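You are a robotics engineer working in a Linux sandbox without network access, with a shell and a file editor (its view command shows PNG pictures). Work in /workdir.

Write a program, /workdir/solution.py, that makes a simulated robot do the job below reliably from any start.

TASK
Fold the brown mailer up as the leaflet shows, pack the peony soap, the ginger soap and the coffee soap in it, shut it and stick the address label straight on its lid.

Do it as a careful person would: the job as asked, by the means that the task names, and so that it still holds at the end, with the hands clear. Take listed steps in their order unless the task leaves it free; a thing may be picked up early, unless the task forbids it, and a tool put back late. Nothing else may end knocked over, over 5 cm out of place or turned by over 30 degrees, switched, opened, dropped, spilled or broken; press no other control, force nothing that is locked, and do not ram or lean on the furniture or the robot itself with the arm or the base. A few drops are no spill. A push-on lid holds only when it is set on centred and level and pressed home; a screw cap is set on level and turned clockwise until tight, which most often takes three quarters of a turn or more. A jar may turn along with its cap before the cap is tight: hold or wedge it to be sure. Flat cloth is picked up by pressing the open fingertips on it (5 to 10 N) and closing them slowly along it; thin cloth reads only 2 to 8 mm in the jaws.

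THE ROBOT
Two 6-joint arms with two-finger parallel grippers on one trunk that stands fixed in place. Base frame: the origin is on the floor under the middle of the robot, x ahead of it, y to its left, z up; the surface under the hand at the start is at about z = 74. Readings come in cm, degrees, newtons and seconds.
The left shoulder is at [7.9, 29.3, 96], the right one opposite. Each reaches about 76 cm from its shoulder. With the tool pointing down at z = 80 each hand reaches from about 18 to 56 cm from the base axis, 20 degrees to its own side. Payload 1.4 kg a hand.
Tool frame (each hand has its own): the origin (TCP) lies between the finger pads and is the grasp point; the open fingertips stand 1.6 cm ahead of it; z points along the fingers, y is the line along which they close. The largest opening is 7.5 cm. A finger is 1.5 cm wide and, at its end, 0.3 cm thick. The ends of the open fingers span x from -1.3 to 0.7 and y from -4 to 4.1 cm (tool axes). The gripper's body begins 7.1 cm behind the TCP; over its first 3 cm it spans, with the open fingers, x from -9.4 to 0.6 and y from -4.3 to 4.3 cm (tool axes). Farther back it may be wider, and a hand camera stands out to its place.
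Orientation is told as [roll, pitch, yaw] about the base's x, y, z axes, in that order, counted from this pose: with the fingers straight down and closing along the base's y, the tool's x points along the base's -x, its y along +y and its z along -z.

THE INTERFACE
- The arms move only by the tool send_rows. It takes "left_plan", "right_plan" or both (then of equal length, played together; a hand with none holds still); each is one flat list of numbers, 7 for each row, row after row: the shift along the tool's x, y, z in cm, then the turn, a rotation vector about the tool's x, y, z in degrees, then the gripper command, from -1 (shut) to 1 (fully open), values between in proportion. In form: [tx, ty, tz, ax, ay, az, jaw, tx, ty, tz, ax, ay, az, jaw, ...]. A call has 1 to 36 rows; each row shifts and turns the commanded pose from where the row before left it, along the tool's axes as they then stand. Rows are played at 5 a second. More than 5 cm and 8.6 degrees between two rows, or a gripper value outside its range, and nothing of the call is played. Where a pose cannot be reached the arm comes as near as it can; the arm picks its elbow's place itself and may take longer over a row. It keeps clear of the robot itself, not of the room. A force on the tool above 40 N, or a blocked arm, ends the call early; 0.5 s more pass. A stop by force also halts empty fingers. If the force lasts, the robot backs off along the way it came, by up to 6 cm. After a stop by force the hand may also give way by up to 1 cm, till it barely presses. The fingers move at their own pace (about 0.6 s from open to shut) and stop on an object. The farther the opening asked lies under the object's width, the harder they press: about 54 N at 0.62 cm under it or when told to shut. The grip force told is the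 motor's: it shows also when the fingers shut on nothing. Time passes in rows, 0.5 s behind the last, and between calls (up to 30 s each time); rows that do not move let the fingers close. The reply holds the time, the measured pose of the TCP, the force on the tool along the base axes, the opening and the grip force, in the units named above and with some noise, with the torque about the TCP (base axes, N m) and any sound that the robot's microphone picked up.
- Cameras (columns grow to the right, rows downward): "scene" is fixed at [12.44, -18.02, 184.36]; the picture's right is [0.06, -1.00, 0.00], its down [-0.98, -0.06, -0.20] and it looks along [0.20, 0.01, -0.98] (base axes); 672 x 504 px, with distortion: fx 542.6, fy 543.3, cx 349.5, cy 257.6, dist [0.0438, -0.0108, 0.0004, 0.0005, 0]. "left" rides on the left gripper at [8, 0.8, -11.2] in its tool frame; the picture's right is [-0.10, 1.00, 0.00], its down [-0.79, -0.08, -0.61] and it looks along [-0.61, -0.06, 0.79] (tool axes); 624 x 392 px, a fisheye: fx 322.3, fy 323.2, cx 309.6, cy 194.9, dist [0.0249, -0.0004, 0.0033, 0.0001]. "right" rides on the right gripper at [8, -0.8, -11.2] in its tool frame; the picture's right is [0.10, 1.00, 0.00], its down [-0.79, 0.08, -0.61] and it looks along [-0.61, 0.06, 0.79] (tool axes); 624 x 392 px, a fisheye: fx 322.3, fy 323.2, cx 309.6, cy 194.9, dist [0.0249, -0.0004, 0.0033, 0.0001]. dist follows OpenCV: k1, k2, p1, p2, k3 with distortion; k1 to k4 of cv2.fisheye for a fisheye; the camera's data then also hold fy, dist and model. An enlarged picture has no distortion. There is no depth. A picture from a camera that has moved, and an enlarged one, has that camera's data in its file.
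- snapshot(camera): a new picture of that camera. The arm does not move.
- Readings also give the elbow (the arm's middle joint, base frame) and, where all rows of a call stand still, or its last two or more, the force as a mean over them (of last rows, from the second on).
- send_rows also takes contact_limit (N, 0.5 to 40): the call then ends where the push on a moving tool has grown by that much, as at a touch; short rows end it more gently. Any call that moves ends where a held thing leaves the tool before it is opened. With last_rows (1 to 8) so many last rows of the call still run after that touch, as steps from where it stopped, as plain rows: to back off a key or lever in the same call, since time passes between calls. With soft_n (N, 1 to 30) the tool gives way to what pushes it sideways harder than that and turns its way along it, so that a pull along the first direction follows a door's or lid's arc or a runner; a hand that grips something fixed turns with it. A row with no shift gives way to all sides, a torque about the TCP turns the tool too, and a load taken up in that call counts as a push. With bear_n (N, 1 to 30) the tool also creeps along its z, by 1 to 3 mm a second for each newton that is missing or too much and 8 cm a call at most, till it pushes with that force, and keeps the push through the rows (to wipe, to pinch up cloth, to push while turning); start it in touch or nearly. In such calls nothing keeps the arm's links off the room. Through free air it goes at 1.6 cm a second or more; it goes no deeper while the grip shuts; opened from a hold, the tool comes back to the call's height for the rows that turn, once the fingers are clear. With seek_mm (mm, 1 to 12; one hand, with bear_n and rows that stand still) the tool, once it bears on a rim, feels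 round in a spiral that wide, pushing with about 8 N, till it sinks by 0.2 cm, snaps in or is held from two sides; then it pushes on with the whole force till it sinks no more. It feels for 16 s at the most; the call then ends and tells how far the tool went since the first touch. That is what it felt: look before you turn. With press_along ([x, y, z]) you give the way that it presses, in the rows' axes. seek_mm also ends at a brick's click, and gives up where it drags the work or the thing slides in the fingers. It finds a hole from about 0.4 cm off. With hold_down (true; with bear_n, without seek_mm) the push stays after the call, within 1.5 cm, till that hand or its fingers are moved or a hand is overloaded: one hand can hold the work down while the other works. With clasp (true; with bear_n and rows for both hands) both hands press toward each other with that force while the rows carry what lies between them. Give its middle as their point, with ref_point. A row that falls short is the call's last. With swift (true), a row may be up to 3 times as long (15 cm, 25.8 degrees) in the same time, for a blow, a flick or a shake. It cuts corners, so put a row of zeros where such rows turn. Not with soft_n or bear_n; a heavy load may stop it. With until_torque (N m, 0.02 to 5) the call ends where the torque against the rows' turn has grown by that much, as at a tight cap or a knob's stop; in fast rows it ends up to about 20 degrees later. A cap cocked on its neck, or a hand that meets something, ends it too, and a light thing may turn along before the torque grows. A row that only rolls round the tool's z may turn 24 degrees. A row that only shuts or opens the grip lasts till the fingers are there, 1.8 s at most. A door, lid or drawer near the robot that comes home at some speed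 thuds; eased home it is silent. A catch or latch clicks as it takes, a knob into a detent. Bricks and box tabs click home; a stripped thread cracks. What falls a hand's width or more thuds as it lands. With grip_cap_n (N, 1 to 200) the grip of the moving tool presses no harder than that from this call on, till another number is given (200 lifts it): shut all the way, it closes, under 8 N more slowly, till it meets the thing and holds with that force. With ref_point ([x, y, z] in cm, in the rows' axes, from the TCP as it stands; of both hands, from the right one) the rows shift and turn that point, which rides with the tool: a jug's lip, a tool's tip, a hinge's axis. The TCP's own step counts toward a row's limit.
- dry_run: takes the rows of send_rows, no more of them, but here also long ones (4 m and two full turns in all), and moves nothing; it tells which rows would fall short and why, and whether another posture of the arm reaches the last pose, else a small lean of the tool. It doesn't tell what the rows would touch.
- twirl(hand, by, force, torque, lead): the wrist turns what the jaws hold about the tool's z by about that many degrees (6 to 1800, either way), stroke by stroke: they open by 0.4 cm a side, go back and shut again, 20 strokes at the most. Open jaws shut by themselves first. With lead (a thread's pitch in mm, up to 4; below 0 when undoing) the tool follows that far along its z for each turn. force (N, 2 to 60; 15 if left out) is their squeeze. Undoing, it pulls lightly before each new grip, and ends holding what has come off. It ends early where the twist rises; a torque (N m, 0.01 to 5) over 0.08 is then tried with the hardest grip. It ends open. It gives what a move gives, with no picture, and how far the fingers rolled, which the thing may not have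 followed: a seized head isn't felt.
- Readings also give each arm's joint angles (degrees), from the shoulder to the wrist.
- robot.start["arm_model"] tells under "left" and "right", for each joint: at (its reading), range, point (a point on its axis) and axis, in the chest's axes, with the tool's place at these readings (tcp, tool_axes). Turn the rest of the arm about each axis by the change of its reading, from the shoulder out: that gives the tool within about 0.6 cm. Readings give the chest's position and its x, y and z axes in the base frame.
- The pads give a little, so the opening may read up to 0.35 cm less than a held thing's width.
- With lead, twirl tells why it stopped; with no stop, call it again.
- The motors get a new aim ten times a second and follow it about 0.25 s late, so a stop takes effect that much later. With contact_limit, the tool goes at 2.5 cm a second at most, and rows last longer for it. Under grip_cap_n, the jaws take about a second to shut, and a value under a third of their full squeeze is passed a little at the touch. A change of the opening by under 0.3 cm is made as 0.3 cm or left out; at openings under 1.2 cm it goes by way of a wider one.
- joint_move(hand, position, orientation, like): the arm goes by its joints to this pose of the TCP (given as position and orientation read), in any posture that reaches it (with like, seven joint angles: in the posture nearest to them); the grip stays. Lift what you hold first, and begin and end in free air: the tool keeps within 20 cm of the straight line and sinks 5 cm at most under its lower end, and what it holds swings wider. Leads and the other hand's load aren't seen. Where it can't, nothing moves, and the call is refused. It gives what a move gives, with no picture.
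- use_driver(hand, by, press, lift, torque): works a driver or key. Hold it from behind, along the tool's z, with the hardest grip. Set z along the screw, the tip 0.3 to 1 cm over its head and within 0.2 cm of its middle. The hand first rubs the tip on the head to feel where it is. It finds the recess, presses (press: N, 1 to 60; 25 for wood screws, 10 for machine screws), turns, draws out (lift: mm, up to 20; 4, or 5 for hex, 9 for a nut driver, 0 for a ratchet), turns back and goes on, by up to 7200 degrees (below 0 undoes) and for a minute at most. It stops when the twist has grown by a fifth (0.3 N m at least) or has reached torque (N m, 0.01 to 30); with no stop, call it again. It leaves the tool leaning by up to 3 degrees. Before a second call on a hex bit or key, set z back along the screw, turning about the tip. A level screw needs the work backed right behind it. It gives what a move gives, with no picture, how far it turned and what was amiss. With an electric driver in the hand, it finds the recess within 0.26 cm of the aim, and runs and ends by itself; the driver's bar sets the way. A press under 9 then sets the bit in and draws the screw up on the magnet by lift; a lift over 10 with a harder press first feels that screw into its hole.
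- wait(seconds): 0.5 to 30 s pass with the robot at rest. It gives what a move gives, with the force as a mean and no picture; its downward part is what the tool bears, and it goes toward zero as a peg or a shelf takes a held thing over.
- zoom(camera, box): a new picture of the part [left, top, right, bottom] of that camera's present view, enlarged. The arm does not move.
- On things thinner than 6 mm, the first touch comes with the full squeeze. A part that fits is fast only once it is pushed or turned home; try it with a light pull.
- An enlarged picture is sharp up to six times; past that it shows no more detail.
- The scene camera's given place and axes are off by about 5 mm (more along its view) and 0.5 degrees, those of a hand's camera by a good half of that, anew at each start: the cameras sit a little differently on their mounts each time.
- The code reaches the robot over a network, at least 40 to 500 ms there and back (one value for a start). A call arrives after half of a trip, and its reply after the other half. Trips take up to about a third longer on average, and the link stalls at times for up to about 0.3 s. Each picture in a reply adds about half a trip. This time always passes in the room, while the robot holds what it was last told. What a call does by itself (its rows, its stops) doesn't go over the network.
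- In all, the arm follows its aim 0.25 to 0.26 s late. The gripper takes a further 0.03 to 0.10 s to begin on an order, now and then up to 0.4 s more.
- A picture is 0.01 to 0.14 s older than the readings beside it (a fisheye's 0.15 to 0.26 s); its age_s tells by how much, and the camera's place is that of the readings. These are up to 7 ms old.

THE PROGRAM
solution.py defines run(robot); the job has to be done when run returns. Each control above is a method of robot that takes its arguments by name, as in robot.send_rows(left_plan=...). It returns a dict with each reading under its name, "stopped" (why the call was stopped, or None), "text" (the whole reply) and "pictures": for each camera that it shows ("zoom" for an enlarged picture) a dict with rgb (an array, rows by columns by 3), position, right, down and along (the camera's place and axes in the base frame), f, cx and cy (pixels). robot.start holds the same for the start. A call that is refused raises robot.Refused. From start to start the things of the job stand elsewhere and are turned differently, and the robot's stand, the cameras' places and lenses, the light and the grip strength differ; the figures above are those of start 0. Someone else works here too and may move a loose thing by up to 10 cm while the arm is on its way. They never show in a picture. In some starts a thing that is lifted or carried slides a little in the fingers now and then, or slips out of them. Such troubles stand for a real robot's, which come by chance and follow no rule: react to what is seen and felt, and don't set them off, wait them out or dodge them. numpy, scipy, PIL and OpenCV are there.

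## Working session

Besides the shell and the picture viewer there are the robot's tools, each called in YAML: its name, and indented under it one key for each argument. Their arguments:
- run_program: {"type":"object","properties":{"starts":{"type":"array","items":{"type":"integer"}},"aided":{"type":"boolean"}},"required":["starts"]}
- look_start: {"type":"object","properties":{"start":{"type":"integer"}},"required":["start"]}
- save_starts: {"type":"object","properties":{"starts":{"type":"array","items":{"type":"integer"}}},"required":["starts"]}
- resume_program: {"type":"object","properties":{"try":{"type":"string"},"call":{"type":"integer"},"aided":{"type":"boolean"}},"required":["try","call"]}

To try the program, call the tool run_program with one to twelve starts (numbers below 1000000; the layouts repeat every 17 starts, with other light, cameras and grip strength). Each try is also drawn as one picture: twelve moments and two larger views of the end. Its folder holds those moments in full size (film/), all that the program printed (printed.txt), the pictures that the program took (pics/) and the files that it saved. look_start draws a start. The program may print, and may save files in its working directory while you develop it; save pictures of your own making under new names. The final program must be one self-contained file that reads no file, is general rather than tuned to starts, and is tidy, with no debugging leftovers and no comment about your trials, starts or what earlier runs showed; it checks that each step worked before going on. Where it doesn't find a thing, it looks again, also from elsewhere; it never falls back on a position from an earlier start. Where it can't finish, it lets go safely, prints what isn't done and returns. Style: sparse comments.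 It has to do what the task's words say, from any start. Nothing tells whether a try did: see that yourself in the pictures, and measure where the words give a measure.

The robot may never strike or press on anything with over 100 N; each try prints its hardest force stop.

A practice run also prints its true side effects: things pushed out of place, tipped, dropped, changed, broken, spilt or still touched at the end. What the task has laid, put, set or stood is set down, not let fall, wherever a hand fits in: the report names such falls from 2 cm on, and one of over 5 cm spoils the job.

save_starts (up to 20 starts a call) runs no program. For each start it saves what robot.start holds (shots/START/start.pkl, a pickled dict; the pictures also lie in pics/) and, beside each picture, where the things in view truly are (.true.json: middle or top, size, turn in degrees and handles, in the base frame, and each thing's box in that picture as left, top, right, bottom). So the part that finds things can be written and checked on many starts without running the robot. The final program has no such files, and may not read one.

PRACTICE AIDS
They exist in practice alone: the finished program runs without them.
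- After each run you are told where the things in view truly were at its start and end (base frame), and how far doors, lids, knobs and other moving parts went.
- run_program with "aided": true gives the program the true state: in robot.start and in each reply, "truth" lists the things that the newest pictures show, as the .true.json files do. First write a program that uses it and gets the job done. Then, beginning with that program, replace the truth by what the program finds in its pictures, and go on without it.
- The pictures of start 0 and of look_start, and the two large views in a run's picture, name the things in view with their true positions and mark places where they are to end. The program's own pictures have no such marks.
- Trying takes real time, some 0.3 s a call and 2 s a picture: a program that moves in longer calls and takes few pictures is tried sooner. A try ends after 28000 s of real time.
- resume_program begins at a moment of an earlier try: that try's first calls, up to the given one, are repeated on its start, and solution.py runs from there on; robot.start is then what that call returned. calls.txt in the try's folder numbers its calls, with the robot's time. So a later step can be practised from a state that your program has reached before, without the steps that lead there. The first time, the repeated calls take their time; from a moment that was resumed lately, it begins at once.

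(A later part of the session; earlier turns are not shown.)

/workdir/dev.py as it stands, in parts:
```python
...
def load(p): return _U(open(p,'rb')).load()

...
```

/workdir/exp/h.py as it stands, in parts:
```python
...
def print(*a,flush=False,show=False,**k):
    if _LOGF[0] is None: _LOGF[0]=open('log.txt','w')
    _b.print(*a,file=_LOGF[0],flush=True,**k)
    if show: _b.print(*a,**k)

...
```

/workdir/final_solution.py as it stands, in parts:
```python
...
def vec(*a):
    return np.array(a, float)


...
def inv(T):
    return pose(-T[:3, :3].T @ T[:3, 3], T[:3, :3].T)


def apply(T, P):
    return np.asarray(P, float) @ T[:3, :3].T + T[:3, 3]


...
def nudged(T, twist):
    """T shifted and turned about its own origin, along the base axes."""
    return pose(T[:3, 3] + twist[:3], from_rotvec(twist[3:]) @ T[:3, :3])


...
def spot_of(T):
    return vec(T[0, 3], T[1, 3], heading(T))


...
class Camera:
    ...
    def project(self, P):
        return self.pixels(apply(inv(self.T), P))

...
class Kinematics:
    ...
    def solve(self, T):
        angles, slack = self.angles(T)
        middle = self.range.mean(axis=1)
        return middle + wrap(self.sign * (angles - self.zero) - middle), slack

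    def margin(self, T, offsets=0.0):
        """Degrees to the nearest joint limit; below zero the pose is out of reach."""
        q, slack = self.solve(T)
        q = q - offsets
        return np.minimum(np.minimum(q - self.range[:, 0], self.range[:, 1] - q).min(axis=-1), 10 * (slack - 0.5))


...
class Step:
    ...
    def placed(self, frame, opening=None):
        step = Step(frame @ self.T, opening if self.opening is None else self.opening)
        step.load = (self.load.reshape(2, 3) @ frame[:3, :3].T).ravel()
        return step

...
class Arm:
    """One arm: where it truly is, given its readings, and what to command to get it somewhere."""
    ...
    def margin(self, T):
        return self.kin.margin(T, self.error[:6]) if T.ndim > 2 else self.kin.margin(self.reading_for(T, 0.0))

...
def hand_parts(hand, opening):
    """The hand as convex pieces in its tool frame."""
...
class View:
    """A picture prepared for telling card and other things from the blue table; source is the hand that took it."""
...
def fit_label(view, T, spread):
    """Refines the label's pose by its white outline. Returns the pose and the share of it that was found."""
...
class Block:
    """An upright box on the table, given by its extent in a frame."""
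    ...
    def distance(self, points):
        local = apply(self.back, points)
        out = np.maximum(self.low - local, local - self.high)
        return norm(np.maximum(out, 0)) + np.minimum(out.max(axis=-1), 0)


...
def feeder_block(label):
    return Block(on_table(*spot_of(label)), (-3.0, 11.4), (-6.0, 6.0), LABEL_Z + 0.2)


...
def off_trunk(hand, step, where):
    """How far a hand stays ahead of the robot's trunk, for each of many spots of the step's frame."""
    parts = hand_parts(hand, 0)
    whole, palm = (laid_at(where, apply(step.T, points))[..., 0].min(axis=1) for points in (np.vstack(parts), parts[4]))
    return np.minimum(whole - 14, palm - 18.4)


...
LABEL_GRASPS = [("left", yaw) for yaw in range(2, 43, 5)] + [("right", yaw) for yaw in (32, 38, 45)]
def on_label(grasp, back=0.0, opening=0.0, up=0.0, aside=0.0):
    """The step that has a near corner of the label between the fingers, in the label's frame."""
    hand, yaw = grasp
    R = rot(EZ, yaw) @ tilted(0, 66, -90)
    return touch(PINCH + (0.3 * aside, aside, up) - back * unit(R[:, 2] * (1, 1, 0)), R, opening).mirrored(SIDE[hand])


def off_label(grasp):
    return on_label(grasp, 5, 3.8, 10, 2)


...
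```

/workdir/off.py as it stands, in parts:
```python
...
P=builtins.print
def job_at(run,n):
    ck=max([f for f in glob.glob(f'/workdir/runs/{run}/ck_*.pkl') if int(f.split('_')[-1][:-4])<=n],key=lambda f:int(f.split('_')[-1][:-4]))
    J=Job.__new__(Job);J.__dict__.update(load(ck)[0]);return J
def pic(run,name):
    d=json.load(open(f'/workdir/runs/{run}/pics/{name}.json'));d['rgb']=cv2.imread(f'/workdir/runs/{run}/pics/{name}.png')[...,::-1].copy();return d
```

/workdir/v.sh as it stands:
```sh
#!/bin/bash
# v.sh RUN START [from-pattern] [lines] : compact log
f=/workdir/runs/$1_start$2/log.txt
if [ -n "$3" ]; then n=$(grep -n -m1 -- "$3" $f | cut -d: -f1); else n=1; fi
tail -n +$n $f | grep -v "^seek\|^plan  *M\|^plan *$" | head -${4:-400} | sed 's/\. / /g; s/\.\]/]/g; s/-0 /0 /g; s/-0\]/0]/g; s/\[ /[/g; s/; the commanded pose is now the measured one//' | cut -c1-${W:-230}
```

View /tmp/m.png

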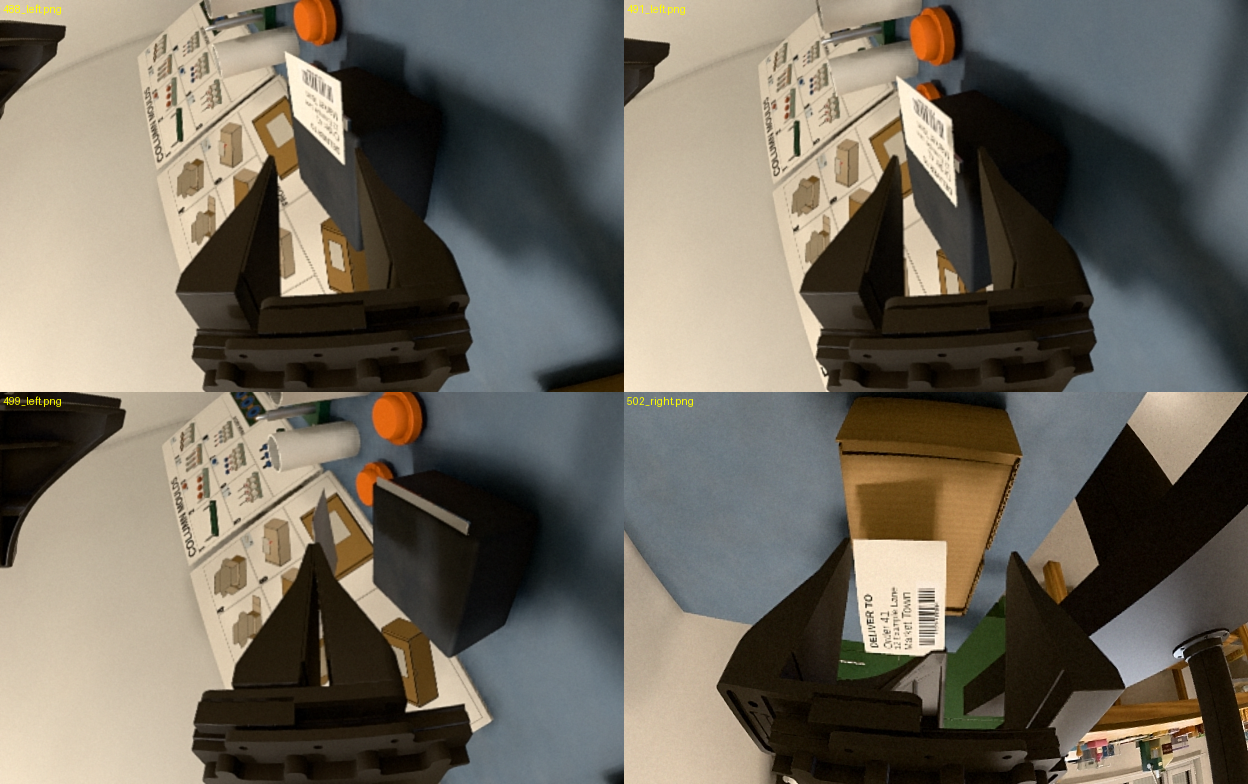

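```bash
cd /workdir; for d in runs/09[3-7]_start*; do echo -n "$d "; grep -h "^label\|^pinched\|^in fingers\|^stuck" $d/log.txt | awk '{ if ($1=="label") printf "%s%s ",$2,$3; else if ($1=="in") printf " turn %s/%s ",$3,$4; else if ($1=="stuck") {sub(/M\[.*/,""); printf " %s",$0} else {sub(/M\[.*/,""); sub(/pinched l\[[^]]*\]/,""); printf "%s",$0} }'; echo; done | cut -c1-220; cat off.py
```

```text
runs/093_start13 ('left',32) ('left',32)  e[ 0.1 -0.2 0.2][-0. -0. -0.] x[ 3. -4. -2.] w0.0 g60  turn 2.2/0.78  stuck [ 0.03 -1.06 -1.63] 1.00 
runs/093_start14 
runs/093_start15 
runs/093_start16 ('left',32) ('left',32)  e[-0.1 -0.3 0.1][-1. 0. 0.] x[ 0. -0. -1.] w0.0 g50  turn 1.9/0.83  stuck [ 0.18 -1. -0.93] 1.00 
runs/094_start15 
runs/095_start17 ('left',17) ('left',17)  e[-0.1 -0.2 0.5][-1. 0. -0.] x[ 0. -1. -1.] w0.0 g54  turn 1.1/0.80  stuck [ 0.13 -1.08 1.45] 1.00 
runs/095_start21 ('left',32) ('left',32)  e[ 0. -0.2 0.3][-1. 1. 0.] x[ 1. -2. -2.] w0.0 g54  turn 1.5/0.84  stuck [ 0.44 -1.1 -1.7 ] 1.00 
runs/095_start23 ('left',32) ('left',32)  e[ 0.1 -0.1 0.3][-1. 0. 0.] x[ 1. -1. -2.] w0.0 g55  turn 1.8/0.83  stuck [ 0.63 -1.19 -1.07] 1.00 
runs/095_start31 
runs/096_start19 
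runs/096_start20 ('left',32) ('left',32)  e[ 0.1 -0. 0.1][-0. 0. 1.] x[-0. -1. -1.] w0.0 g58  turn 1.6/0.83  stuck [ 0.18 -1.09 -2.09] 1.00 
runs/096_start22 ('left',2) ('left',2)  e[-0.7 -0.1 0.3][-0. 1. -1.] x[ 1. -2. -2.] w0.0 g53  turn 5.8/0.75  stuck [ 1.42 -1.9 -0.93] 1.00 
runs/096_start24 
runs/096_start27 ('left',22) ('left',22)  e[-0.1 -0.5 0.7][-1. 0. -1.] x[ 2. -4. -2.] w0.0 g60  turn 2.6/0.81  stuck [ 0.72 -1.15 -0.69] 1.00 
runs/096_start28 ('left',32) ('left',32)  e[-0.2 -0.3 0.1][-0. 1. 0.] x[ 0. 0. -1.] w0.0 g56  turn 2.3/0.84  stuck [ 0.47 -1.06 -1.24] 1.00 
runs/096_start32 ('left',17) ('left',17)  e[-0. -0.1 0.5][-1. 0. -0.] x[ 1. -3. -2.] w0.0 g56  turn 1.7/0.77  stuck [ 0.52 -0.99 0.99] 1.00 
runs/096_start48 ('left',32) ('left',32)  e[ 0.1 -0.2 0.4][-0. 0. 0.] x[-0. -0. -1.] w0.0 g55  turn 1.8/0.84  stuck [ 0.67 -1.88 -2.15] 1.00 
runs/097_start18 ('left',37) ('left',37)  e[ 0.1 -0.1 0.4][-1. 0. 0.] x[ 0. -1. -1.] w0.0 g54  turn 1.9/0.80  stuck [ 0.23 -1.19 -1.83] 1.00 
runs/097_start19 ('left',22) ('left',22)  e[-0.1 -0.2 0.2][-0. 0. 0.] x[-0. -0. -1.] w0.0 g56  turn 1.3/0.78  stuck [ 0.59 -1.22 -0.29] 1.00 
runs/097_start24 ('left',22) ('left',22)  e[0.1 0. 0.3][-0. 1. 0.] x[ 0. -2. -1.] w0.0 g55  turn 1.5/0.84  stuck [ 0.64 -1.61 -1.42] 1.00 
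runs/097_start25 ('left',32) ('left',32)  e[-0.2 -0.2 0.5][-1. 0. -1.] x[ 1. -2. -2.] w0.0 g49  turn 2.1/0.83  stuck [ 0.41 -0.81 -1.24] 1.00 
runs/097_start26 ('left',32) ('left',32)  e[-0.3 -0.2 0.6][-1. 1. -1.] x[ 1. -2. -1.] w0.0 g54  turn 2.5/0.84  stuck [ 0.29 -0.66 -1.23] 1.00 
runs/097_start29 ('left',2) ('left',2)  e[-0.4 -0.5 1.6][-2. 0. -1.] x[ 1. -5. -3.] w0.0 g51  turn 6.6/0.61  stuck [ 1.23 -1.86 -1.06] 1.00 
runs/097_start30 ('left',32) ('left',32)  e[ 0.2 -0.3 0.6][-1. -1. -0.] x[ 3. -3. -3.] w0.0 g59  turn 1.9/0.83  stuck [ 0.13 -1.05 -1.23] 1.00 
runs/097_start33 ('left',32) ('left',32)  e[ 0.2 -0.1 0.2][-1. 0. 0.] x[ 0. -1. -1.] w0.0 g47  turn 2.1/0.83  stuck [ 0.32 -1.21 -0.88] 1.00 
runs/097_start34 ('left',17) ('left',17)  e[-0. -0.2 0.6][-1. 0. -1.] x[ 1. -2. -2.] w0.0 g54  turn 2.4/0.70  stuck [ 0.43 -0.69 0.68] 1.00 
runs/097_start36 ('left',22) ('left',22)  e[ 0. -0.4 0.5][-1. 0. -0.] x[ 0. -1. -2.] w0.0 g53  turn 2.5/0.78  stuck [ 0.27 -0.78 2.87] 1.00 
runs/097_start39 ('left',2) ('left',2)  e[-0.6 -0.1 -0. ][ 0. 1. -1.] x[ 1. -1. -1.] w0.0 g53  turn 5.3/0.77  stuck [ 1.49 -1.87 -0.69] 1.00 
runs/097_start44 ('left',17) ('left',17)  e[ 0.1 -0.2 0.4][-1. 0. 0.] x[ 1. -2. -2.] w0.0 g56  turn 0.8/0.78  stuck [ 0.2 -1.16 1.62] 1.00 
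import glob,pickle
for _f in sorted(glob.glob('/workdir/src/[a-y]_*.py'))+['/workdir/dev.py']: exec(compile(open(_f).read(),_f,'exec'))
class FakeRobot:
    def __init__(s,i): s.start=pickle.load(open(f'/workdir/shots/{i}/start.pkl','rb'))
import builtins,json
P=builtins.print
def job_at(run,n):
    ck=max([f for f in glob.glob(f'/workdir/runs/{run}/ck_*.pkl') if int(f.split('_')[-1][:-4])<=n],key=lambda f:int(f.split('_')[-1][:-4]))
    J=Job.__new__(Job);J.__dict__.update(load(ck)[0]);return J
def pic(run,name):
    d=json.load(open(f'/workdir/runs/{run}/pics/{name}.json'));d['rgb']=cv2.imread(f'/workdir/runs/{run}/pics/{name}.png')[...,::-1].copy();return d
```

```bash
cd /workdir; python3 - <<'E'
import json,glob
for s in (12,):
    for f in glob.glob(f'shots/{s}/pics/*scene*.true.json')[:1]:
        for t in json.load(open(f)) if isinstance(json.load(open(f)),list) else json.load(open(f))['things']:
            if 'label' in t['name'] or 'feeder' in t['name'] or 'leaflet' in t['name']: print(t)
E
```

```text
{'name': 'address label', 'centre': [38.3, -39.4, 81.6], 'size': [9.0, 6.0, 0.0], 'yaw': -68.0, 'tilt': 0, 'foot_top_z': [81.5, 81.6], 'box': [314, 326, 398, 382]}
```

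```bash
cd /workdir; cat > /tmp/lg.py <<'E'
exec(open('/workdir/off.py').read())
import glob
for run in ['097_start29','097_start39','096_start22','097_start34','097_start44','097_start19','097_start24','096_start32']:
    J=job_at(run,9999)
    P(run,spot_of(J.label).round(1),J.label[2,3].round(2),spot_of(J.place).round(1))
    fb=feeder_block(J.label)
    for g in LABEL_GRASPS:
        steps=[off_label(g), on_label(g, 6, 3.8, 4), on_label(g), on_label(g, 1, 0, 9)]
        st=[s.placed(J.label) for s in steps]
        m=[round(float(J.arms[g[0]].margin(s.T)),1) for s in st]; tr=[round(float(off_trunk(g[0],s,np.zeros((1,3)))[0]),1) for s in st]
        s=on_label(g,0,3.8,-0.2).placed(J.label)
        pts=np.vstack([(p+(p[:,None]-p)*x).reshape(-1,3) for p in hand_parts(g[0],3.8) for x in np.linspace(0,.5,6)])
        P('  ',g,m,tr,'feeder %.2f'%fb.distance(apply(s.T,pts)).min(), J.arms[g[0]].kin.solve(s.T)[0].round())
E
python3 /tmp/lg.py 2>&1 | head -70; python3 -c "
import pickle;s=pickle.load(open('/workdir/shots/0/start.pkl','rb'));print(s['arm_model']['left']['range'])"
```

```text
097_start29 [ 36.7 -39.2  22.3] 81.02 [34.  -1.9  8.1]
   ('left', 2) [29.6, 29.2, 28.6, 29.1] [1.0, 0.7, 3.0, 2.8] feeder -2.24 [ 63.  75.  55. -16.  87.  90.]
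   ('left', 7) [26.6, 26.2, 26.4, 26.4] [-0.2, -0.7, 2.2, 1.9] feeder -2.11 [ 65.  74.  57. -17.  93.  93.]
   ('left', 12) [23.6, 23.1, 23.6, 23.6] [-1.3, -1.8, 1.4, 1.1] feeder -1.97 [ 66.  73.  58. -17.  99.  95.]
   ('left', 17) [20.4, 19.9, 20.8, 20.8] [-2.3, -2.9, 0.8, 0.4] feeder -1.83 [ 68.  73.  59. -16. 105.  98.]
   ('left', 22) [17.0, 16.4, 17.8, 17.7] [-3.1, -3.7, 0.4, -0.1] feeder -1.68 [ 69.  74.  58. -14. 111. 101.]
   ('left', 27) [13.3, 12.7, 14.5, 14.3] [-3.6, -4.3, 0.1, -0.4] feeder -1.53 [ 71.  74.  56. -12. 117. 104.]
   ('left', 32) [9.2, 8.4, 10.9, 10.6] [-4.1, -4.8, -0.0, -0.6] feeder -1.43 [ 72.  76.  52.  -8. 122. 108.]
   ('left', 37) [4.6, 3.6, 6.8, 6.5] [-4.3, -5.1, -0.0, -0.7] feeder -1.24 [ 74.  78.  46.  -2. 128. 112.]
   ('left', 42) [-0.9, -1.9, 2.2, 1.7] [-4.3, -5.2, 0.1, -0.5] feeder -1.06 [ 75.  82.  38.   6. 133. 117.]
   ('right', 32) [-48.5, -31.0, -8.9, -23.4] [8.7, 7.1, 8.0, 8.1] feeder -1.43 [-43.  70.  62.  99.  40. -57.]
   ('right', 38) [-36.8, -21.6, -1.9, -16.7] [6.8, 5.0, 6.6, 6.5] feeder -1.20 [-44.  66.  70.  91.  37. -52.]
   ('right', 45) [-24.4, -12.1, 7.0, -8.3] [4.7, 2.9, 5.1, 4.9] feeder -1.01 [-46.  61.  79.  82.  34. -46.]
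097_start39 [ 29.4 -21.3  -5.3] 81.68 [35.4  3.2  2.3]
   ('left', 2) [41.8, 43.3, 48.4, 47.7] [4.4, 3.6, 3.2, 3.4] feeder -2.09 [ 50.  49. 110. -37.  51.  69.]
   ('left', 7) [47.2, 46.8, 43.5, 46.7] [2.8, 1.9, 2.1, 2.1] feeder -2.05 [ 51.  47. 114. -42.  56.  73.]
   ('left', 12) [45.9, 41.6, 39.5, 43.1] [1.0, 0.0, 0.7, 0.7] feeder -1.96 [ 52.  46. 118. -47.  62.  77.]
   ('left', 17) [42.0, 37.4, 36.2, 39.8] [-0.7, -1.8, -0.6, -0.7] feeder -1.83 [ 54.  45. 121. -50.  67.  80.]
   ('left', 22) [38.7, 34.1, 33.6, 36.6] [-2.3, -3.5, -1.8, -2.0] feeder -1.70 [ 56.  45. 124. -53.  74.  83.]
   ('left', 27) [35.4, 31.8, 31.7, 33.5] [-3.8, -5.0, -2.9, -3.1] feeder -1.54 [ 58.  44. 126. -55.  80.  86.]
   ('left', 32) [31.9, 30.6, 30.4, 30.5] [-5.2, -6.5, -3.8, -4.2] feeder -1.45 [ 60.  43. 127. -56.  86.  89.]
   ('left', 37) [28.4, 27.1, 27.4, 27.4] [-6.3, -7.7, -4.6, -5.0] feeder -1.25 [ 62.  43. 128. -57.  93.  92.]
   ('left', 42) [24.8, 23.3, 24.4, 24.3] [-7.4, -8.8, -5.3, -5.8] feeder -1.08 [ 64.  43. 129. -57. 100.  95.]
   ('right', 32) [24.8, 24.9, 13.7, 21.4] [-8.3, -9.4, -5.8, -6.3] feeder -1.45 [-32.  19. 162. -12.  25.  12.]
   ('right', 38) [23.5, 20.9, 6.6, 16.1] [-9.3, -10.5, -6.4, -7.0] feeder -1.21 [-33.  19. 169. -28.  26.  24.]
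   ('right', 45) [22.4, 13.6, -1.2, 9.1] [-10.1, -11.4, -6.8, -7.5] feeder -1.02 [-33.  22. 176. -51.  29.  36.]
096_start22 [ 29.4 -21.3  -5.3] 81.73 [34.6  3.2  4.9]
   ('left', 2) [41.8, 43.3, 48.2, 47.7] [4.4, 3.6, 3.2, 3.4] feeder -2.05 [ 50.  49. 110. -37.  51.  69.]
   ('left', 7) [47.2, 46.5, 43.3, 46.6] [2.9, 2.0, 2.1, 2.2] feeder -2.05 [ 51.  47. 114. -42.  56.  73.]
   ('left', 12) [45.8, 41.3, 39.3, 43.0] [1.0, 0.1, 0.7, 0.7] feeder -1.96 [ 52.  46. 118. -47.  62.  77.]
   ('left', 17) [41.9, 37.0, 36.0, 39.7] [-0.7, -1.8, -0.6, -0.7] feeder -1.83 [ 54.  45. 121. -50.  67.  80.]
   ('left', 22) [38.6, 33.8, 33.3, 36.5] [-2.3, -3.5, -1.8, -2.0] feeder -1.70 [ 56.  45. 123. -53.  74.  83.]
   ('left', 27) [35.3, 31.5, 31.4, 33.4] [-3.8, -5.0, -2.8, -3.1] feeder -1.54 [ 58.  44. 126. -55.  80.  86.]
   ('left', 32) [31.8, 30.2, 30.2, 30.4] [-5.1, -6.4, -3.8, -4.1] feeder -1.45 [ 60.  43. 127. -56.  86.  89.]
   ('left', 37) [28.3, 27.0, 27.3, 27.3] [-6.3, -7.7, -4.6, -5.0] feeder -1.25 [ 62.  43. 128. -57.  93.  92.]
   ('left', 42) [24.7, 23.3, 24.3, 24.2] [-7.3, -8.8, -5.3, -5.8] feeder -1.08 [ 64.  43. 129. -57. 100.  95.]
   ('right', 32) [24.2, 25.1, 13.9, 21.4] [-8.3, -9.4, -5.8, -6.3] feeder -1.45 [-32.  19. 161. -11.  25.  12.]
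   ('right', 38) [23.7, 21.2, 6.8, 16.4] [-9.3, -10.4, -6.4, -6.9] feeder -1.22 [-33.  18. 169. -28.  26.  24.]
   ('right', 45) [22.5, 14.0, -1.0, 9.5] [-10.1, -11.3, -6.8, -7.4] feeder -1.03 [-33.  22. 176. -50.  29.  36.]
097_start34 [ 27.7 -41.4 -14.4] 82.68 [39.3  2.8 -6.7]
   ('left', 2) [21.8, 25.2, -52.5, -32.6] [6.0, 5.1, 3.7, 4.1] feeder -1.35 [62. 93. 14. 12. 53. 72.]
   ('left', 7) [39.5, 42.0, -8.4, -0.1] [4.5, 3.5, 2.7, 2.9] feeder -1.35 [63. 84. 34. -1. 58. 76.]
   ('left', 12) [39.3, 38.5, 5.8, 12.7] [3.1, 2.0, 1.7, 1.9] feeder -1.35 [64. 78. 46. -8. 63. 79.]
   ('left', 17) [35.9, 35.2, 16.3, 23.8] [1.5, 0.3, 0.5, 0.6] feeder -1.35 [ 65.  75.  53. -14.  69.  82.]
   ('left', 22) [32.8, 32.0, 25.3, 31.4] [-0.3, -1.6, -0.9, -0.9] feeder -1.35 [ 66.  72.  59. -17.  75.  84.]
   ('left', 27) [29.8, 29.1, 28.5, 28.7] [-2.0, -3.4, -2.1, -2.2] feeder -1.31 [ 67.  70.  63. -20.  80.  87.]
   ('left', 32) [26.9, 26.1, 25.9, 26.0] [-3.6, -5.1, -3.3, -3.5] feeder -1.27 [ 69.  69.  66. -22.  86.  90.]
   ('left', 37) [24.0, 23.2, 23.3, 23.3] [-5.1, -6.6, -4.3, -4.6] feeder -1.17 [ 70.  68.  68. -23.  92.  92.]
   ('left', 42) [21.1, 20.2, 20.6, 20.6] [-6.4, -8.0, -5.3, -5.6] feeder -1.09 [ 72.  67.  69. -23.  98.  95.]
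   ('right', 32) [-5.1, 7.0, 26.4, 7.3] [-12.0, -12.9, -8.6, -9.2] feeder -1.18 [-69.  40. 116.  63.  34. -45.]
   ('right', 38) [-0.7, 11.4, 30.4, 12.2] [-12.6, -13.5, -8.8, -9.5] feeder -1.11 [-71.  37. 121.  56.  31. -39.]
   ('right', 45) [4.6, 16.8, 27.7, 18.5] [-13.0, -14.0, -8.9, -9.6] feeder -1.01 [-74.  33. 128.  46.  29. -31.]
097_start44 [ 37.7 -39.3   3.9] 82.33 [37.3 -0.3 -4.5]
   ('left', 2) [42.2, 42.3, -23.3, -4.3] [8.9, 8.3, 8.8, 8.8] feeder -1.65 [57. 87. 28.  1. 65. 79.]
   ('left', 7) [40.3, 39.7, -0.9, 6.4] [7.2, 6.4, 7.5, 7.5] feeder -1.65 [58. 81. 41. -6. 70. 82.]
   ('left', 12) [37.2, 36.6, 7.8, 15.5] [5.5, 4.7, 6.3, 6.2] feeder -1.60 [ 59.  77.  48. -11.  76.  85.]
   ('left', 17) [34.3, 33.6, 14.8, 22.9] [4.0, 3.1, 5.2, 5.0] feeder -1.56 [ 61.  75.  53. -14.  82.  87.]
   ('left', 22) [31.4, 30.7, 20.3, 28.5] [2.7, 1.7, 4.3, 4.0] feeder -1.51 [ 62.  73.  57. -16.  88.  90.]
   ('left', 27) [28.5, 27.8, 23.9, 28.0] [1.5, 0.4, 3.4, 3.1] feeder -1.47 [ 63.  72.  59. -17.  94.  93.]
   ('left', 32) [25.5, 24.8, 25.3, 25.2] [0.4, -0.7, 2.8, 2.3] feeder -1.35 [ 65.  72.  60. -17. 100.  95.]
   ('left', 37) [22.4, 21.6, 22.5, 22.4] [-0.5, -1.7, 2.2, 1.7] feeder -1.19 [ 66.  71.  60. -16. 105.  98.]
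   ('left', 42) [19.1, 18.2, 19.5, 19.4] [-1.2, -2.4, 1.8, 1.2] feeder -1.07 [ 68.  72.  59. -15. 111. 101.]
   ('right', 32) [-18.6, -6.2, 13.8, -2.6] [2.7, 1.5, 4.2, 3.9] feeder -1.30 [-47.  54.  88.  74.  31. -39.]
   ('right', 38) [-10.1, 1.9, 23.5, 6.1] [1.4, 0.0, 3.3, 2.9] feeder -1.17 [-49.  50.  96.  63.  29. -32.]
   ('right', 45) [0.4, 12.0, 26.3, 17.7] [0.1, -1.4, 2.5, 2.0] feeder -1.02 [-50.  44. 106.  50.  27. -21.]
097_start19 [ 37.7 -20.8  -0.3] 81.58 [35.3  5.8  1.9]
   ('left', 2) [41.0, 42.3, 47.0, 46.2] [10.7, 10.0, 10.2, 10.2] feeder -2.14 [ 43.  54.  97. -29.  49.  68.]
   ('left', 7) [46.2, 47.6, 46.5, 47.0] [8.9, 8.1, 8.8, 8.8] feeder -2.05 [ 44.  52. 102. -34.  54.  72.]
   ('left', 12) [46.8, 45.6, 42.9, 43.3] [7.2, 6.3, 7.5, 7.4] feeder -1.98 [ 45.  51. 106. -39.  60.  75.]
   ('left', 17) [42.8, 41.7, 39.6, 39.9] [5.6, 4.6, 6.3, 6.1] feeder -1.85 [ 46.  50. 109. -42.  66.  79.]
[[-148.0, 173.0], [-88.0, 118.0], [0.0, 0.0], [2.0, 175.0], [-88.0, 88.0], [2.0, 178.0], [-118.0, 118.0]]
```

```bash
cd /workdir; cat > /tmp/lg.py <<'E'
exec(open('/workdir/off.py').read())
ims=[]
for run,name in [('097_start29','488_left'),('097_start29','491_left')]:
    J=job_at(run,453)
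    v=View('left',pic(run,name),J.arms)
    T,share=fit_label(v,J.label,vec(1,1,.5,1.5,1.5,3))
    im=cv2.resize(np.uint8(255*(v.camera.rgb/255.)**.5),None,fx=2,fy=2,interpolation=cv2.INTER_CUBIC)
    def line(a,b,c):
        p=v.camera.project(apply(T,np.linspace(a,b,20)))*2+.5
        cv2.polylines(im,[np.int32(p)],False,c,1)
    for z in (0,-7.6):
        for a,b in (((3,6),(3,-6)),((3,6),(11.4,6))): line((*a,z),(*b,z),(0,255,0))
    for a in ((3,6),(3,-6),(11.4,6)): line((*a,0),(*a,-7.6),(0,255,0))
    H=v.camera.T@inv(nudged(J.arms['left'].eye,J.arms['left'].error[Arm.MOUNT]))
    for part in hand_parts('left',3.8)[:4]:
        q=v.camera.project(apply(H,part))*2+.5
        cv2.polylines(im,[cv2.convexHull(np.int32(q))],True,(255,0,0),1)
    P(share,apply(inv(T)@H,(0.3,0,1.6)))
    ims.append(im[:,300:1000])
cv2.imwrite('/tmp/m.png',np.hstack(ims)[...,::-1])
E
python3 /tmp/lg.py
```

```text
0.921875 [-1.24  8.16  3.57]
0.625 [-2.02  5.88  1.45]
```

View /tmp/m.png

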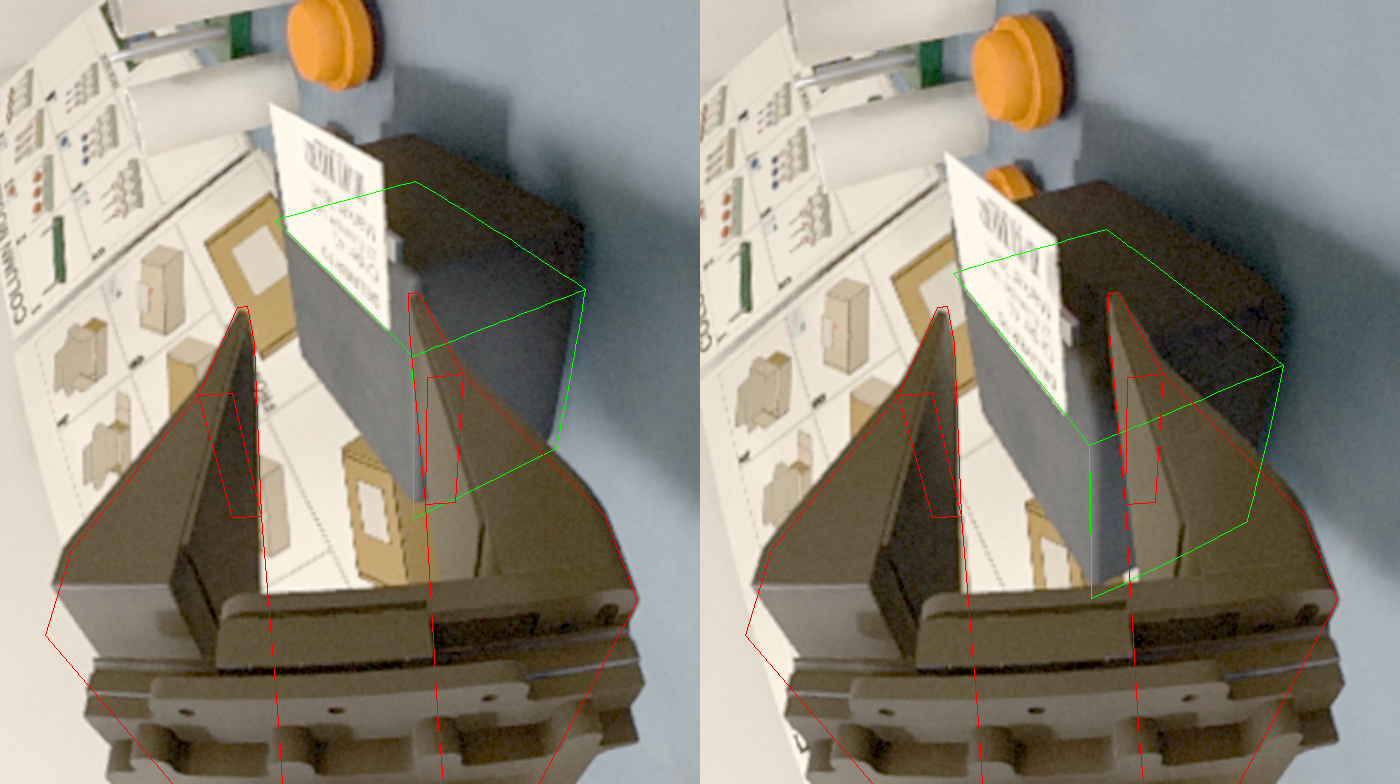

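```bash
cd /workdir; cat > /tmp/lg.py <<'E'
exec(open('/workdir/off.py').read())
ims=[]
for run,name in [('097_start29','488_left'),('097_start29','499_left')]:
    J=job_at(run,453)
    v=View('left',pic(run,name),J.arms)
    T,share=fit_label(v,J.label,vec(1,1,.5,1.5,1.5,3))
    if name[1]=='9': T=J.label
    im=cv2.resize(np.uint8(255*(v.camera.rgb/255.)**.45),None,fx=3,fy=3,interpolation=cv2.INTER_CUBIC)
    def line(a,b,c):
        p=v.camera.project(apply(T,np.linspace(a,b,20)))*3+1
        cv2.polylines(im,[np.int32(p)],False,c,1)
    x0,x1,w=0.5,11.4,5.5
    for z in (0,-7.6):
        for a,b in (((x0,w),(x0,-w)),((x0,w),(x1,w)),((x0,-w),(x1,-w)),((x1,w),(x1,-w))): line((*a,z),(*b,z),(0,255,0))
    for a in ((x0,w),(x0,-w),(x1,w)): line((*a,0),(*a,-7.6),(0,255,0))
    ims.append(im[100:950,750:1700])
cv2.imwrite('/tmp/m.png',np.hstack(ims)[...,::-1])
E
python3 /tmp/lg.py
```

```text
(no output)
```

View /tmp/m.png

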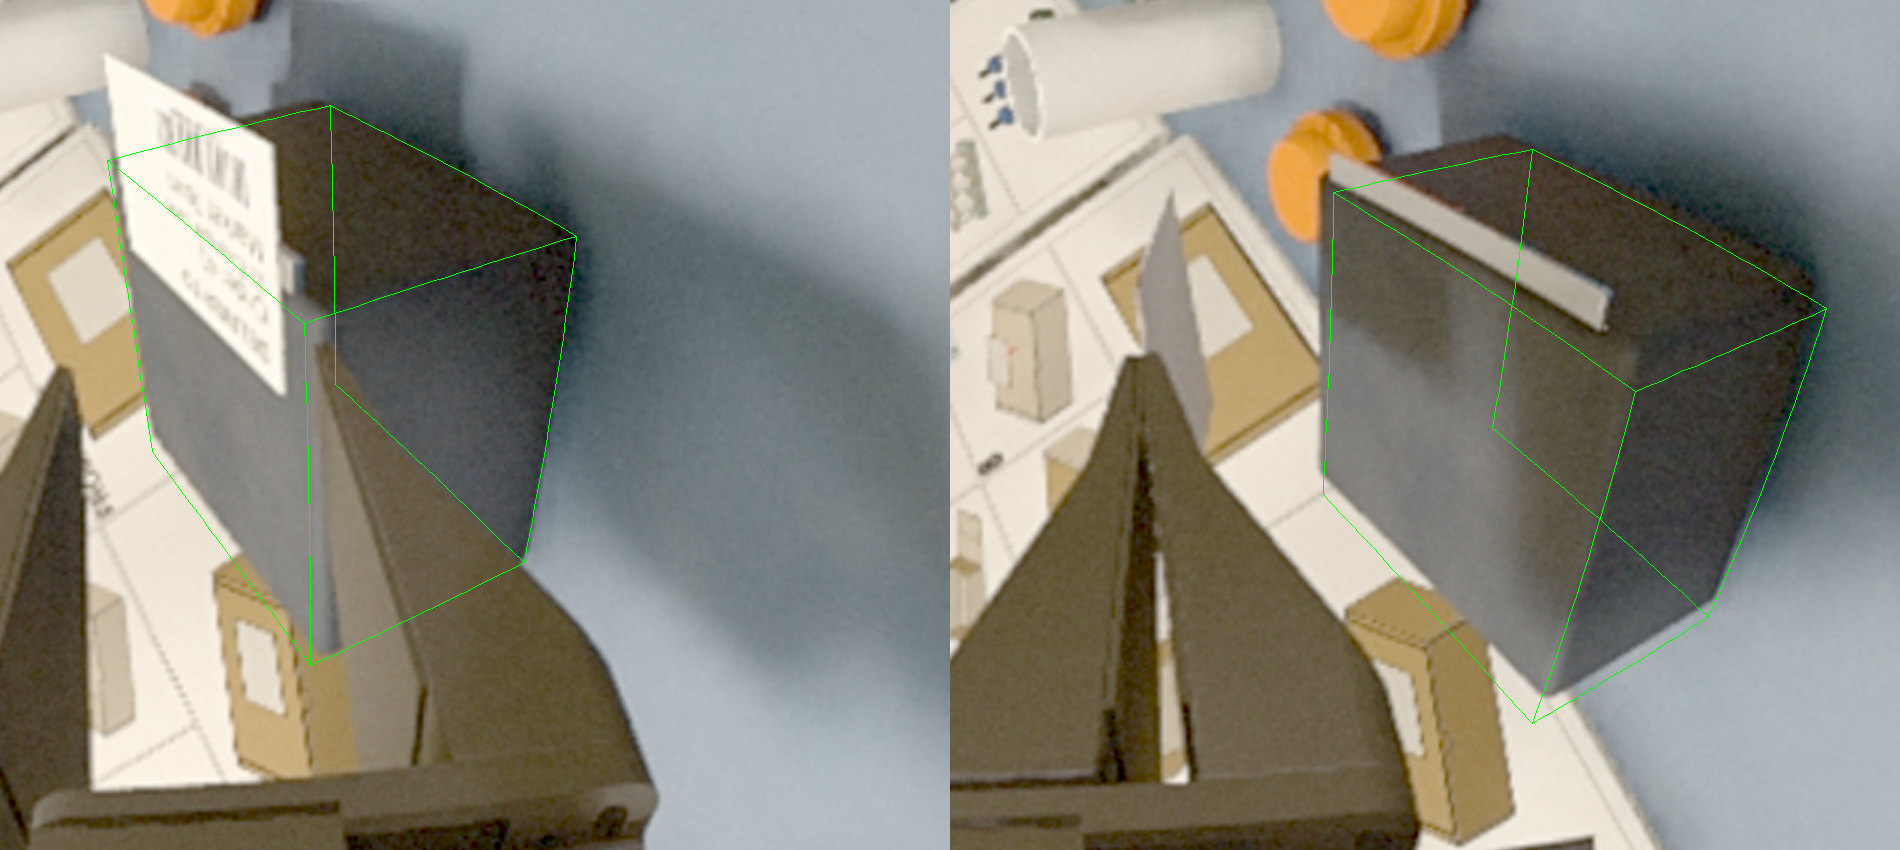

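```bash
cd /workdir; cat > /tmp/lg.py <<'E'
exec(open('/workdir/off.py').read())
fb=Block(np.eye(4),(0.4,11.4),(-5.8,5.8),-0.4)
pts=lambda o:np.vstack([(p+(p[:,None]-p)*x).reshape(-1,3) for p in hand_parts('left',o) for x in np.linspace(0,.5,12)])
for pin in [(-1.9,2.3),(-2.2,2.9),(-2.3,3.2),(-2.4,3.3)]:
    PINCH=vec(*pin,0)
    P(pin,[ (yaw,round(float(fb.distance(apply(on_label(('left',yaw),0,3.8,-.2).T,pts(3.8))).min()),2),round(float(fb.distance(apply(on_label(('left',yaw),0,0,-.2).T,pts(0))).min()),2)) for yaw in (2,7,12,17,22,32)])
PINCH=vec(-1.9,2.3,0)
for run in ['097_start29','097_start39']:
    J=job_at(run,9999)
    for yaw in (2,7,12,17):
        g=('left',yaw)
        P(run,yaw,[round(float(off_trunk('left',s.placed(J.label),np.zeros((1,3)))[0]),1) for s in (off_label(g),on_label(g,6,3.8,4),on_label(g,4.5,3.8,4),on_label(g,3.5,3.8,1.4),on_label(g),on_label(g,1,0,9))])
E
python3 /tmp/lg.py; grep -h "robot's body" runs/09[5-7]_start*/log.txt | wc -l
```

```text
(-1.9, 2.3) [(2, -0.3, 0.54), (7, -0.01, 0.61), (12, 0.31, 0.7), (17, 0.67, 0.83), (22, 1.03, 1.01), (32, 1.71, 1.53)]
(-2.2, 2.9) [(2, 0.19, 0.64), (7, 0.53, 0.73), (12, 0.86, 0.86), (17, 1.19, 1.07), (22, 1.5, 1.32), (32, 2.1, 1.83)]
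(-2.3, 3.2) [(2, 0.45, 0.68), (7, 0.78, 0.79), (12, 1.09, 0.98), (17, 1.4, 1.21), (22, 1.7, 1.46), (32, 2.25, 1.94)]
(-2.4, 3.3) [(2, 0.59, 0.71), (7, 0.91, 0.86), (12, 1.23, 1.08), (17, 1.53, 1.32), (22, 1.82, 1.57), (32, 2.36, 2.05)]
097_start29 2 [1.0, 0.7, 1.3, 1.6, 3.0, 2.8]
097_start29 7 [-0.2, -0.7, 0.1, 0.5, 2.2, 1.9]
097_start29 12 [-1.3, -1.8, -1.0, -0.5, 1.4, 1.1]
097_start29 17 [-2.3, -2.9, -1.9, -1.3, 0.8, 0.4]
097_start39 2 [4.4, 3.6, 3.5, 3.4, 3.2, 3.4]
097_start39 7 [2.8, 1.9, 2.0, 2.0, 2.1, 2.1]
097_start39 12 [1.0, 0.0, 0.2, 0.3, 0.7, 0.7]
097_start39 17 [-0.7, -1.8, -1.5, -1.3, -0.6, -0.7]
15
```

```bash
cd /workdir; cat locks.py; W=200 ./v.sh 097 19 "left side did not" 75
```

```text
import glob,re,sys
for f in sorted(glob.glob('runs/*/log.txt')):
    if f[5:8]<sys.argv[1]: continue
    out='';L=open(f).read().split('\n')
    for i,l in enumerate(L):
        m=re.match(r'\* the (\w+) side did not lock way (\d) ease (\S+) at (\[.*?\])',l)
        if m: out+=f'\n{f[5:-8]} {m[1][0]} {[round(float(x)) for x in m[4][1:-1].split()]} '
        if l.startswith('felt'): out+=' |'
        if l.startswith('press '):
            st=re.search(r'row (\d+) \(\w+ hand\): (the arm was b|the force|the held)',l)
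            t=re.search(r'tab (\S+) (\S+) \[\S+, (\S+),',L[i+1])
            F=re.search(r'x\[(.*?)\]',l)[1].split()[-1]
            out+=f" {l[6]}{'' if not st else st[2][4].upper()+st[1]}:{F}({t[1]},{t[3][:2]})" if t else f' {l[6]}?'
    if out: print(out[1:])
* the left side did not lock way 1 ease 9 at [38.51 10.86 -7.18] M[0.3 -0.1] 0  
raised r[6.8 10.6 3.4] e[-0.2 0.1 -0.4][0 0 0] x[0 2 -7] w0.2 g58 M[0.3 -0.1] 0 B29 rbe89 
raised l[5.1 10.5 3.3] e[-0.1 0 -0.3][0 0 0] x[-1 0 -11] w0.2 g58 M[0.4 -0.2] 0 B58 lbe90 
raised r[2.6 10.7 3.6] e[-0.5 0.2 -0.4][0 1 -1] x[-1 1 -12] w0.2 g57 M[0.4 -0.2] 0 tilt1 z74.3 B87 
  look246 0.68 [38.9 10.5 -8 ] [0   0.1  1 ] rbe98/89
arc l[2 8.7 8.6] e[0.1 -0.1 0.5][-1 -1 0] x[1 -2 -2] w4.3 M[0.6 0.1] -2 lbe93 li53 lo90 lt14 rbe87 rw-2 
roll l[2 6.5 4.2] e[-0.3 -0.2 -0.1][0 0 0] x[1 -2 -5] w4.4 M[0.6 0 ] -2 li122 lt10 
  !! 252 |stopped in row 4 (left hand): the held thing left the tool
roll l[2 9.6 1.8] e[-0.5 -0.3 -0.2][0 0 -1] x[4 0 -9] w1.3 M[0.6 -0.1] -2 lbe90 lfe90 lt53 
felt l[2 9.9 1.8] e[-0.4 -0.2 0.1][0 1 -1] x[8 0 -13] w0.8 g57 M[0.6 -0.1] -2 lt58 
press l[2.4 10.2 1.8] e[0 -0.1 0.1][0 0 0] x[5 0 -16] w0.9 g2 M[1.2 0.2] -1 li118 lt61 
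      tab 10.14 0.85 [90.3, 61.4, 118.2]
release l[2.5 9.9 1.8] e[0.1 0 0.1][0 0 0] x[1 0 -5] w1.4 M[1.2 0.2] -1 li106 lt70 
press l[2.4 10.3 1.6] e[0 0.3 -0.1][1 0 0] x[2 -1 -12] w1.0 g5 M[1.2 0.2] -1 li100 lt80 |heard: click, click
      tab 10.15 0.64 [89.8, 80.2, 100.1]
release l[2.5 9.8 1.6] e[0.1 0 -0.1][0 0 0] x[0 0 -4] w1.4 M[1.2 0.2] -1  
press l[1.9 10.3 1.2] e[-0.5 0 -0.5][0 1 0] x[5 0 -22] w1.0 M[1.2 0.2] -1 li98 lt82 
      tab 10.14 0.62 [89.7, 82.0, 98.3]
release l[2.5 9.9 1.5] e[0.1 0.1 -0.2][0 0 0] x[-1 0 -3] w1.4 M[1.2 0.2] -1 li90 lt90 
  look268 0.69 [39.5 10.2 -9.7] [0.1 0   0.7] 
== call 268 t682 ok
plan [[36.0, 6.0, 5.0], [39.0, 24.0, 5.0]] M[0.1 0 ] 1  
wall l[2.2 10.2 2.6] e[-0.2 -0.4 0 ][0 0 0] x[3 0 -4] w0.9 g57 M[0.1 -0.2] 1  
  look277 0.74 [39.1 23.7  4.5] [-0.2  0.1  1.5] rbe98/87
* the right side did not lock way 0 ease 7 at [39.1 23.7 4.55] M[-0.2 0.1] 1  
wall l[2.3 10.5 2.6] e[-0.1 -0.1 0 ][0 0 0] x[1 0 -1] w0.9 g56 M[-0.2 -0.1] 0 li92 
  look283 0.72 [39.2 23.6  4.4] [-0.3 0   0.6] 
arc r[1.7 8.1 9.1] e[-0.2 -0.7 1 ][-2 -1 -2] x[4 -6 -5] w4.3 M[-0.2 0 ] 2 rbe90 ri51 ro90 rt12 
roll r[2.1 6.3 4 ] e[-0.2 -0.4 -0.3][0 0 -1] x[0 -1 -3] w4.4 M[-0.2 0.1] 2 rbe92 ri126 ro88 rt8 
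  !! 289 |stopped in row 5 (right hand): the held thing left the tool
roll r[2.1 9.2 1.9] e[-0.4 -0.6 -0.1][-1 0 -1] x[2 1 -5] w1.2 g2 M[-0.2 0.1] 2 rbe90 rfe90 ri123 ro90 rt52 
felt r[2.1 9.6 1.8] e[-0.3 -0.5 0.1][0 0 -1] x[2 0 -6] w0.8 g31 M[-0.2 0.1] 2 rt58 
press r[2.1 10.1 1.4] e[-0.3 -0.2 -0.3][0 0 -1] x[1 1 -10] w0.9 g6 M[0.3 -0.5] 1 ri108 rt72 
      tab 10.14 0.73 [89.9, 72.5, 107.6]
release r[2.5 9.8 1.9] e[0.1 0 0.2][0 0 0] x[0 0 -3] w1.3 M[0.3 -0.5] 1 rt69 
press r[2.2 9.9 1.5] e[-0.2 -0.1 -0.2][0 0 0] x[1 0 -10] w1.0 g12 M[0.3 -0.5] 1 ri110 
      tab 9.99 0.77 [90.4, 68.7, 109.9]
release r[2.6 9.8 2 ] e[0.2 0 0.3][0 0 0] x[0 0 -4] w1.3 M[0.3 -0.5] 1  
press r[2.1 10.3 1.2] e[-0.4 0.3 -0.5][1 1 0] x[2 4 -11] w1.0 g7 M[0.3 -0.4] 1  
      tab 9.96 0.77 [90.4, 68.8, 109.6]
release r[2.6 9.7 2 ] e[0.1 -0.1 0.3][0 0 0] x[0 0 -4] w1.4 M[0.3 -0.4] 1 ri107 
  !! 298 |stopped in row 5 (right hand): the held thing left the tool
press r[2 10.4 1.2] e[-0.4 0.1 -0.5][0 0 0] x[2 4 -12] w0.9 g2 M[0.3 -0.4] 1 ri109 rt71 
      tab 10.15 0.75 [89.9, 71.3, 108.8]
release r[2.5 9.8 1.9] e[0.1 0 0.2][0 0 0] x[0 0 -3] w1.4 M[0.3 -0.4] 1 rt69 
press r[1.9 10.5 0.9] e[-0.6 0.5 -0.8][2 1 0] x[2 5 -11] w1.0 M[0.3 -0.5] 1 ri99 rt81 |heard: click, click
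      tab 10.14 0.63 [89.7, 81.2, 99.1]
release r[2.5 9.7 1.9] e[0.1 -0.1 0.2][0 0 0] x[0 0 -4] w1.4 M[0.3 -0.5] 1  
  !! 303 |stopped in row 12 (right hand): the arm was blocked
press r[2.7 10.2 1.9] e[0.2 0 0.3][0 0 0] x[0 0 0] w1.0 M[0.3 -0.5] 1 ri90 rt89 
      tab 10.07 0.53 [89.6, 89.2, 90.5]
release r[2.5 10 1.8] e[0.1 0.2 0.1][0 0 0] x[0 0 -4] w1.3 M[0.3 -0.5] 1  
  !! 310 |left hand out of reach, approached as far as the arm can: row 9 (row 9: the arm would meet the robot's body; short by 1.4 cm and 3.0 degrees)
press l[1.7 9.9 1.5] e[0.8 -0.1 0.7][0 -2 0] x[0 0 -2] w1.0 g3 M[0.5 -0.1] 2  
      tab 10.15 0.53 [89.6, 89.5, 90.9]
  !! 312 |left hand out of reach, approached as far as the arm can: row 3 (row 3: the arm would meet the robot's body; short by 1.3 cm and 2.0 degrees)
release l[1.8 9.5 1.5] e[0.6 0.1 0.3][0 -1 0] x[-1 0 1] w1.4 M[0.5 -0.1] 2 li90 
  look318 0.76 [39.8 24.2  5.6] [-0.2  0   0.4] 
== call 318 t799 ok
plan [[36.0, 6.0, 5.0]] M[-0.2 0 ] 0  
wall l[2.3 10.6 2.6] e[-0.2 0 0 ][0 0 0] x[2 0 -3] w0.9 g57 M[-0.2 -0.1] 0 B89 F89 
  look327 0.74 [35.6  5.5  4.1] [0.1 -0.2  0.9] 
* the peony soap is not packed way 0 ease 14 at [35.59 5.52 4.12] M[0.1 -0.2] 1  
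  look329 0.76 [35.6  5.5  4.2] [0.1 -0.2  0.8] 
peony (-1.8, 17, 0, 0, 0) [-0.06 0.36 0.8 ] 0.77 M[0.1 -0.2] 1  
soap l[-1.7 37.8 0.7] e[-0.1 0 0 ][0 0 0] x[0 0 0] w4.5 g28 M[0.1 -0.2] 1  
  look336 0.67 [35.7  5.4  3.7] [0.1 -0.1  1.3] 
slot l[-1.1 5 1.4] e[-0.1 0.1 0.3][0 0 0] x[1 0 -3] w4.5 g27 M[0.1 -0.1] 0 L-2 
  look343 0.57 [35.8  5.5  3.6] [0.3 -0.1  0.4] 
  look343 0.61 [36.1  5.6  4 ] [0  -0.2 0 ] 
  look343 0.62 [35.9  5.5  3.5] [0.2 -0.1  0.5] 
filled True M[0.3 -0.1] 0  
== call 343 t861 ok
* the ginger soap is not packed way 0 ease 14 at [35.81 5.52 3.64] M[0.3 -0.1] 0  
  look344 0.66 [36   5.5  3.5] [0.1 -0.1  0.5] 
```

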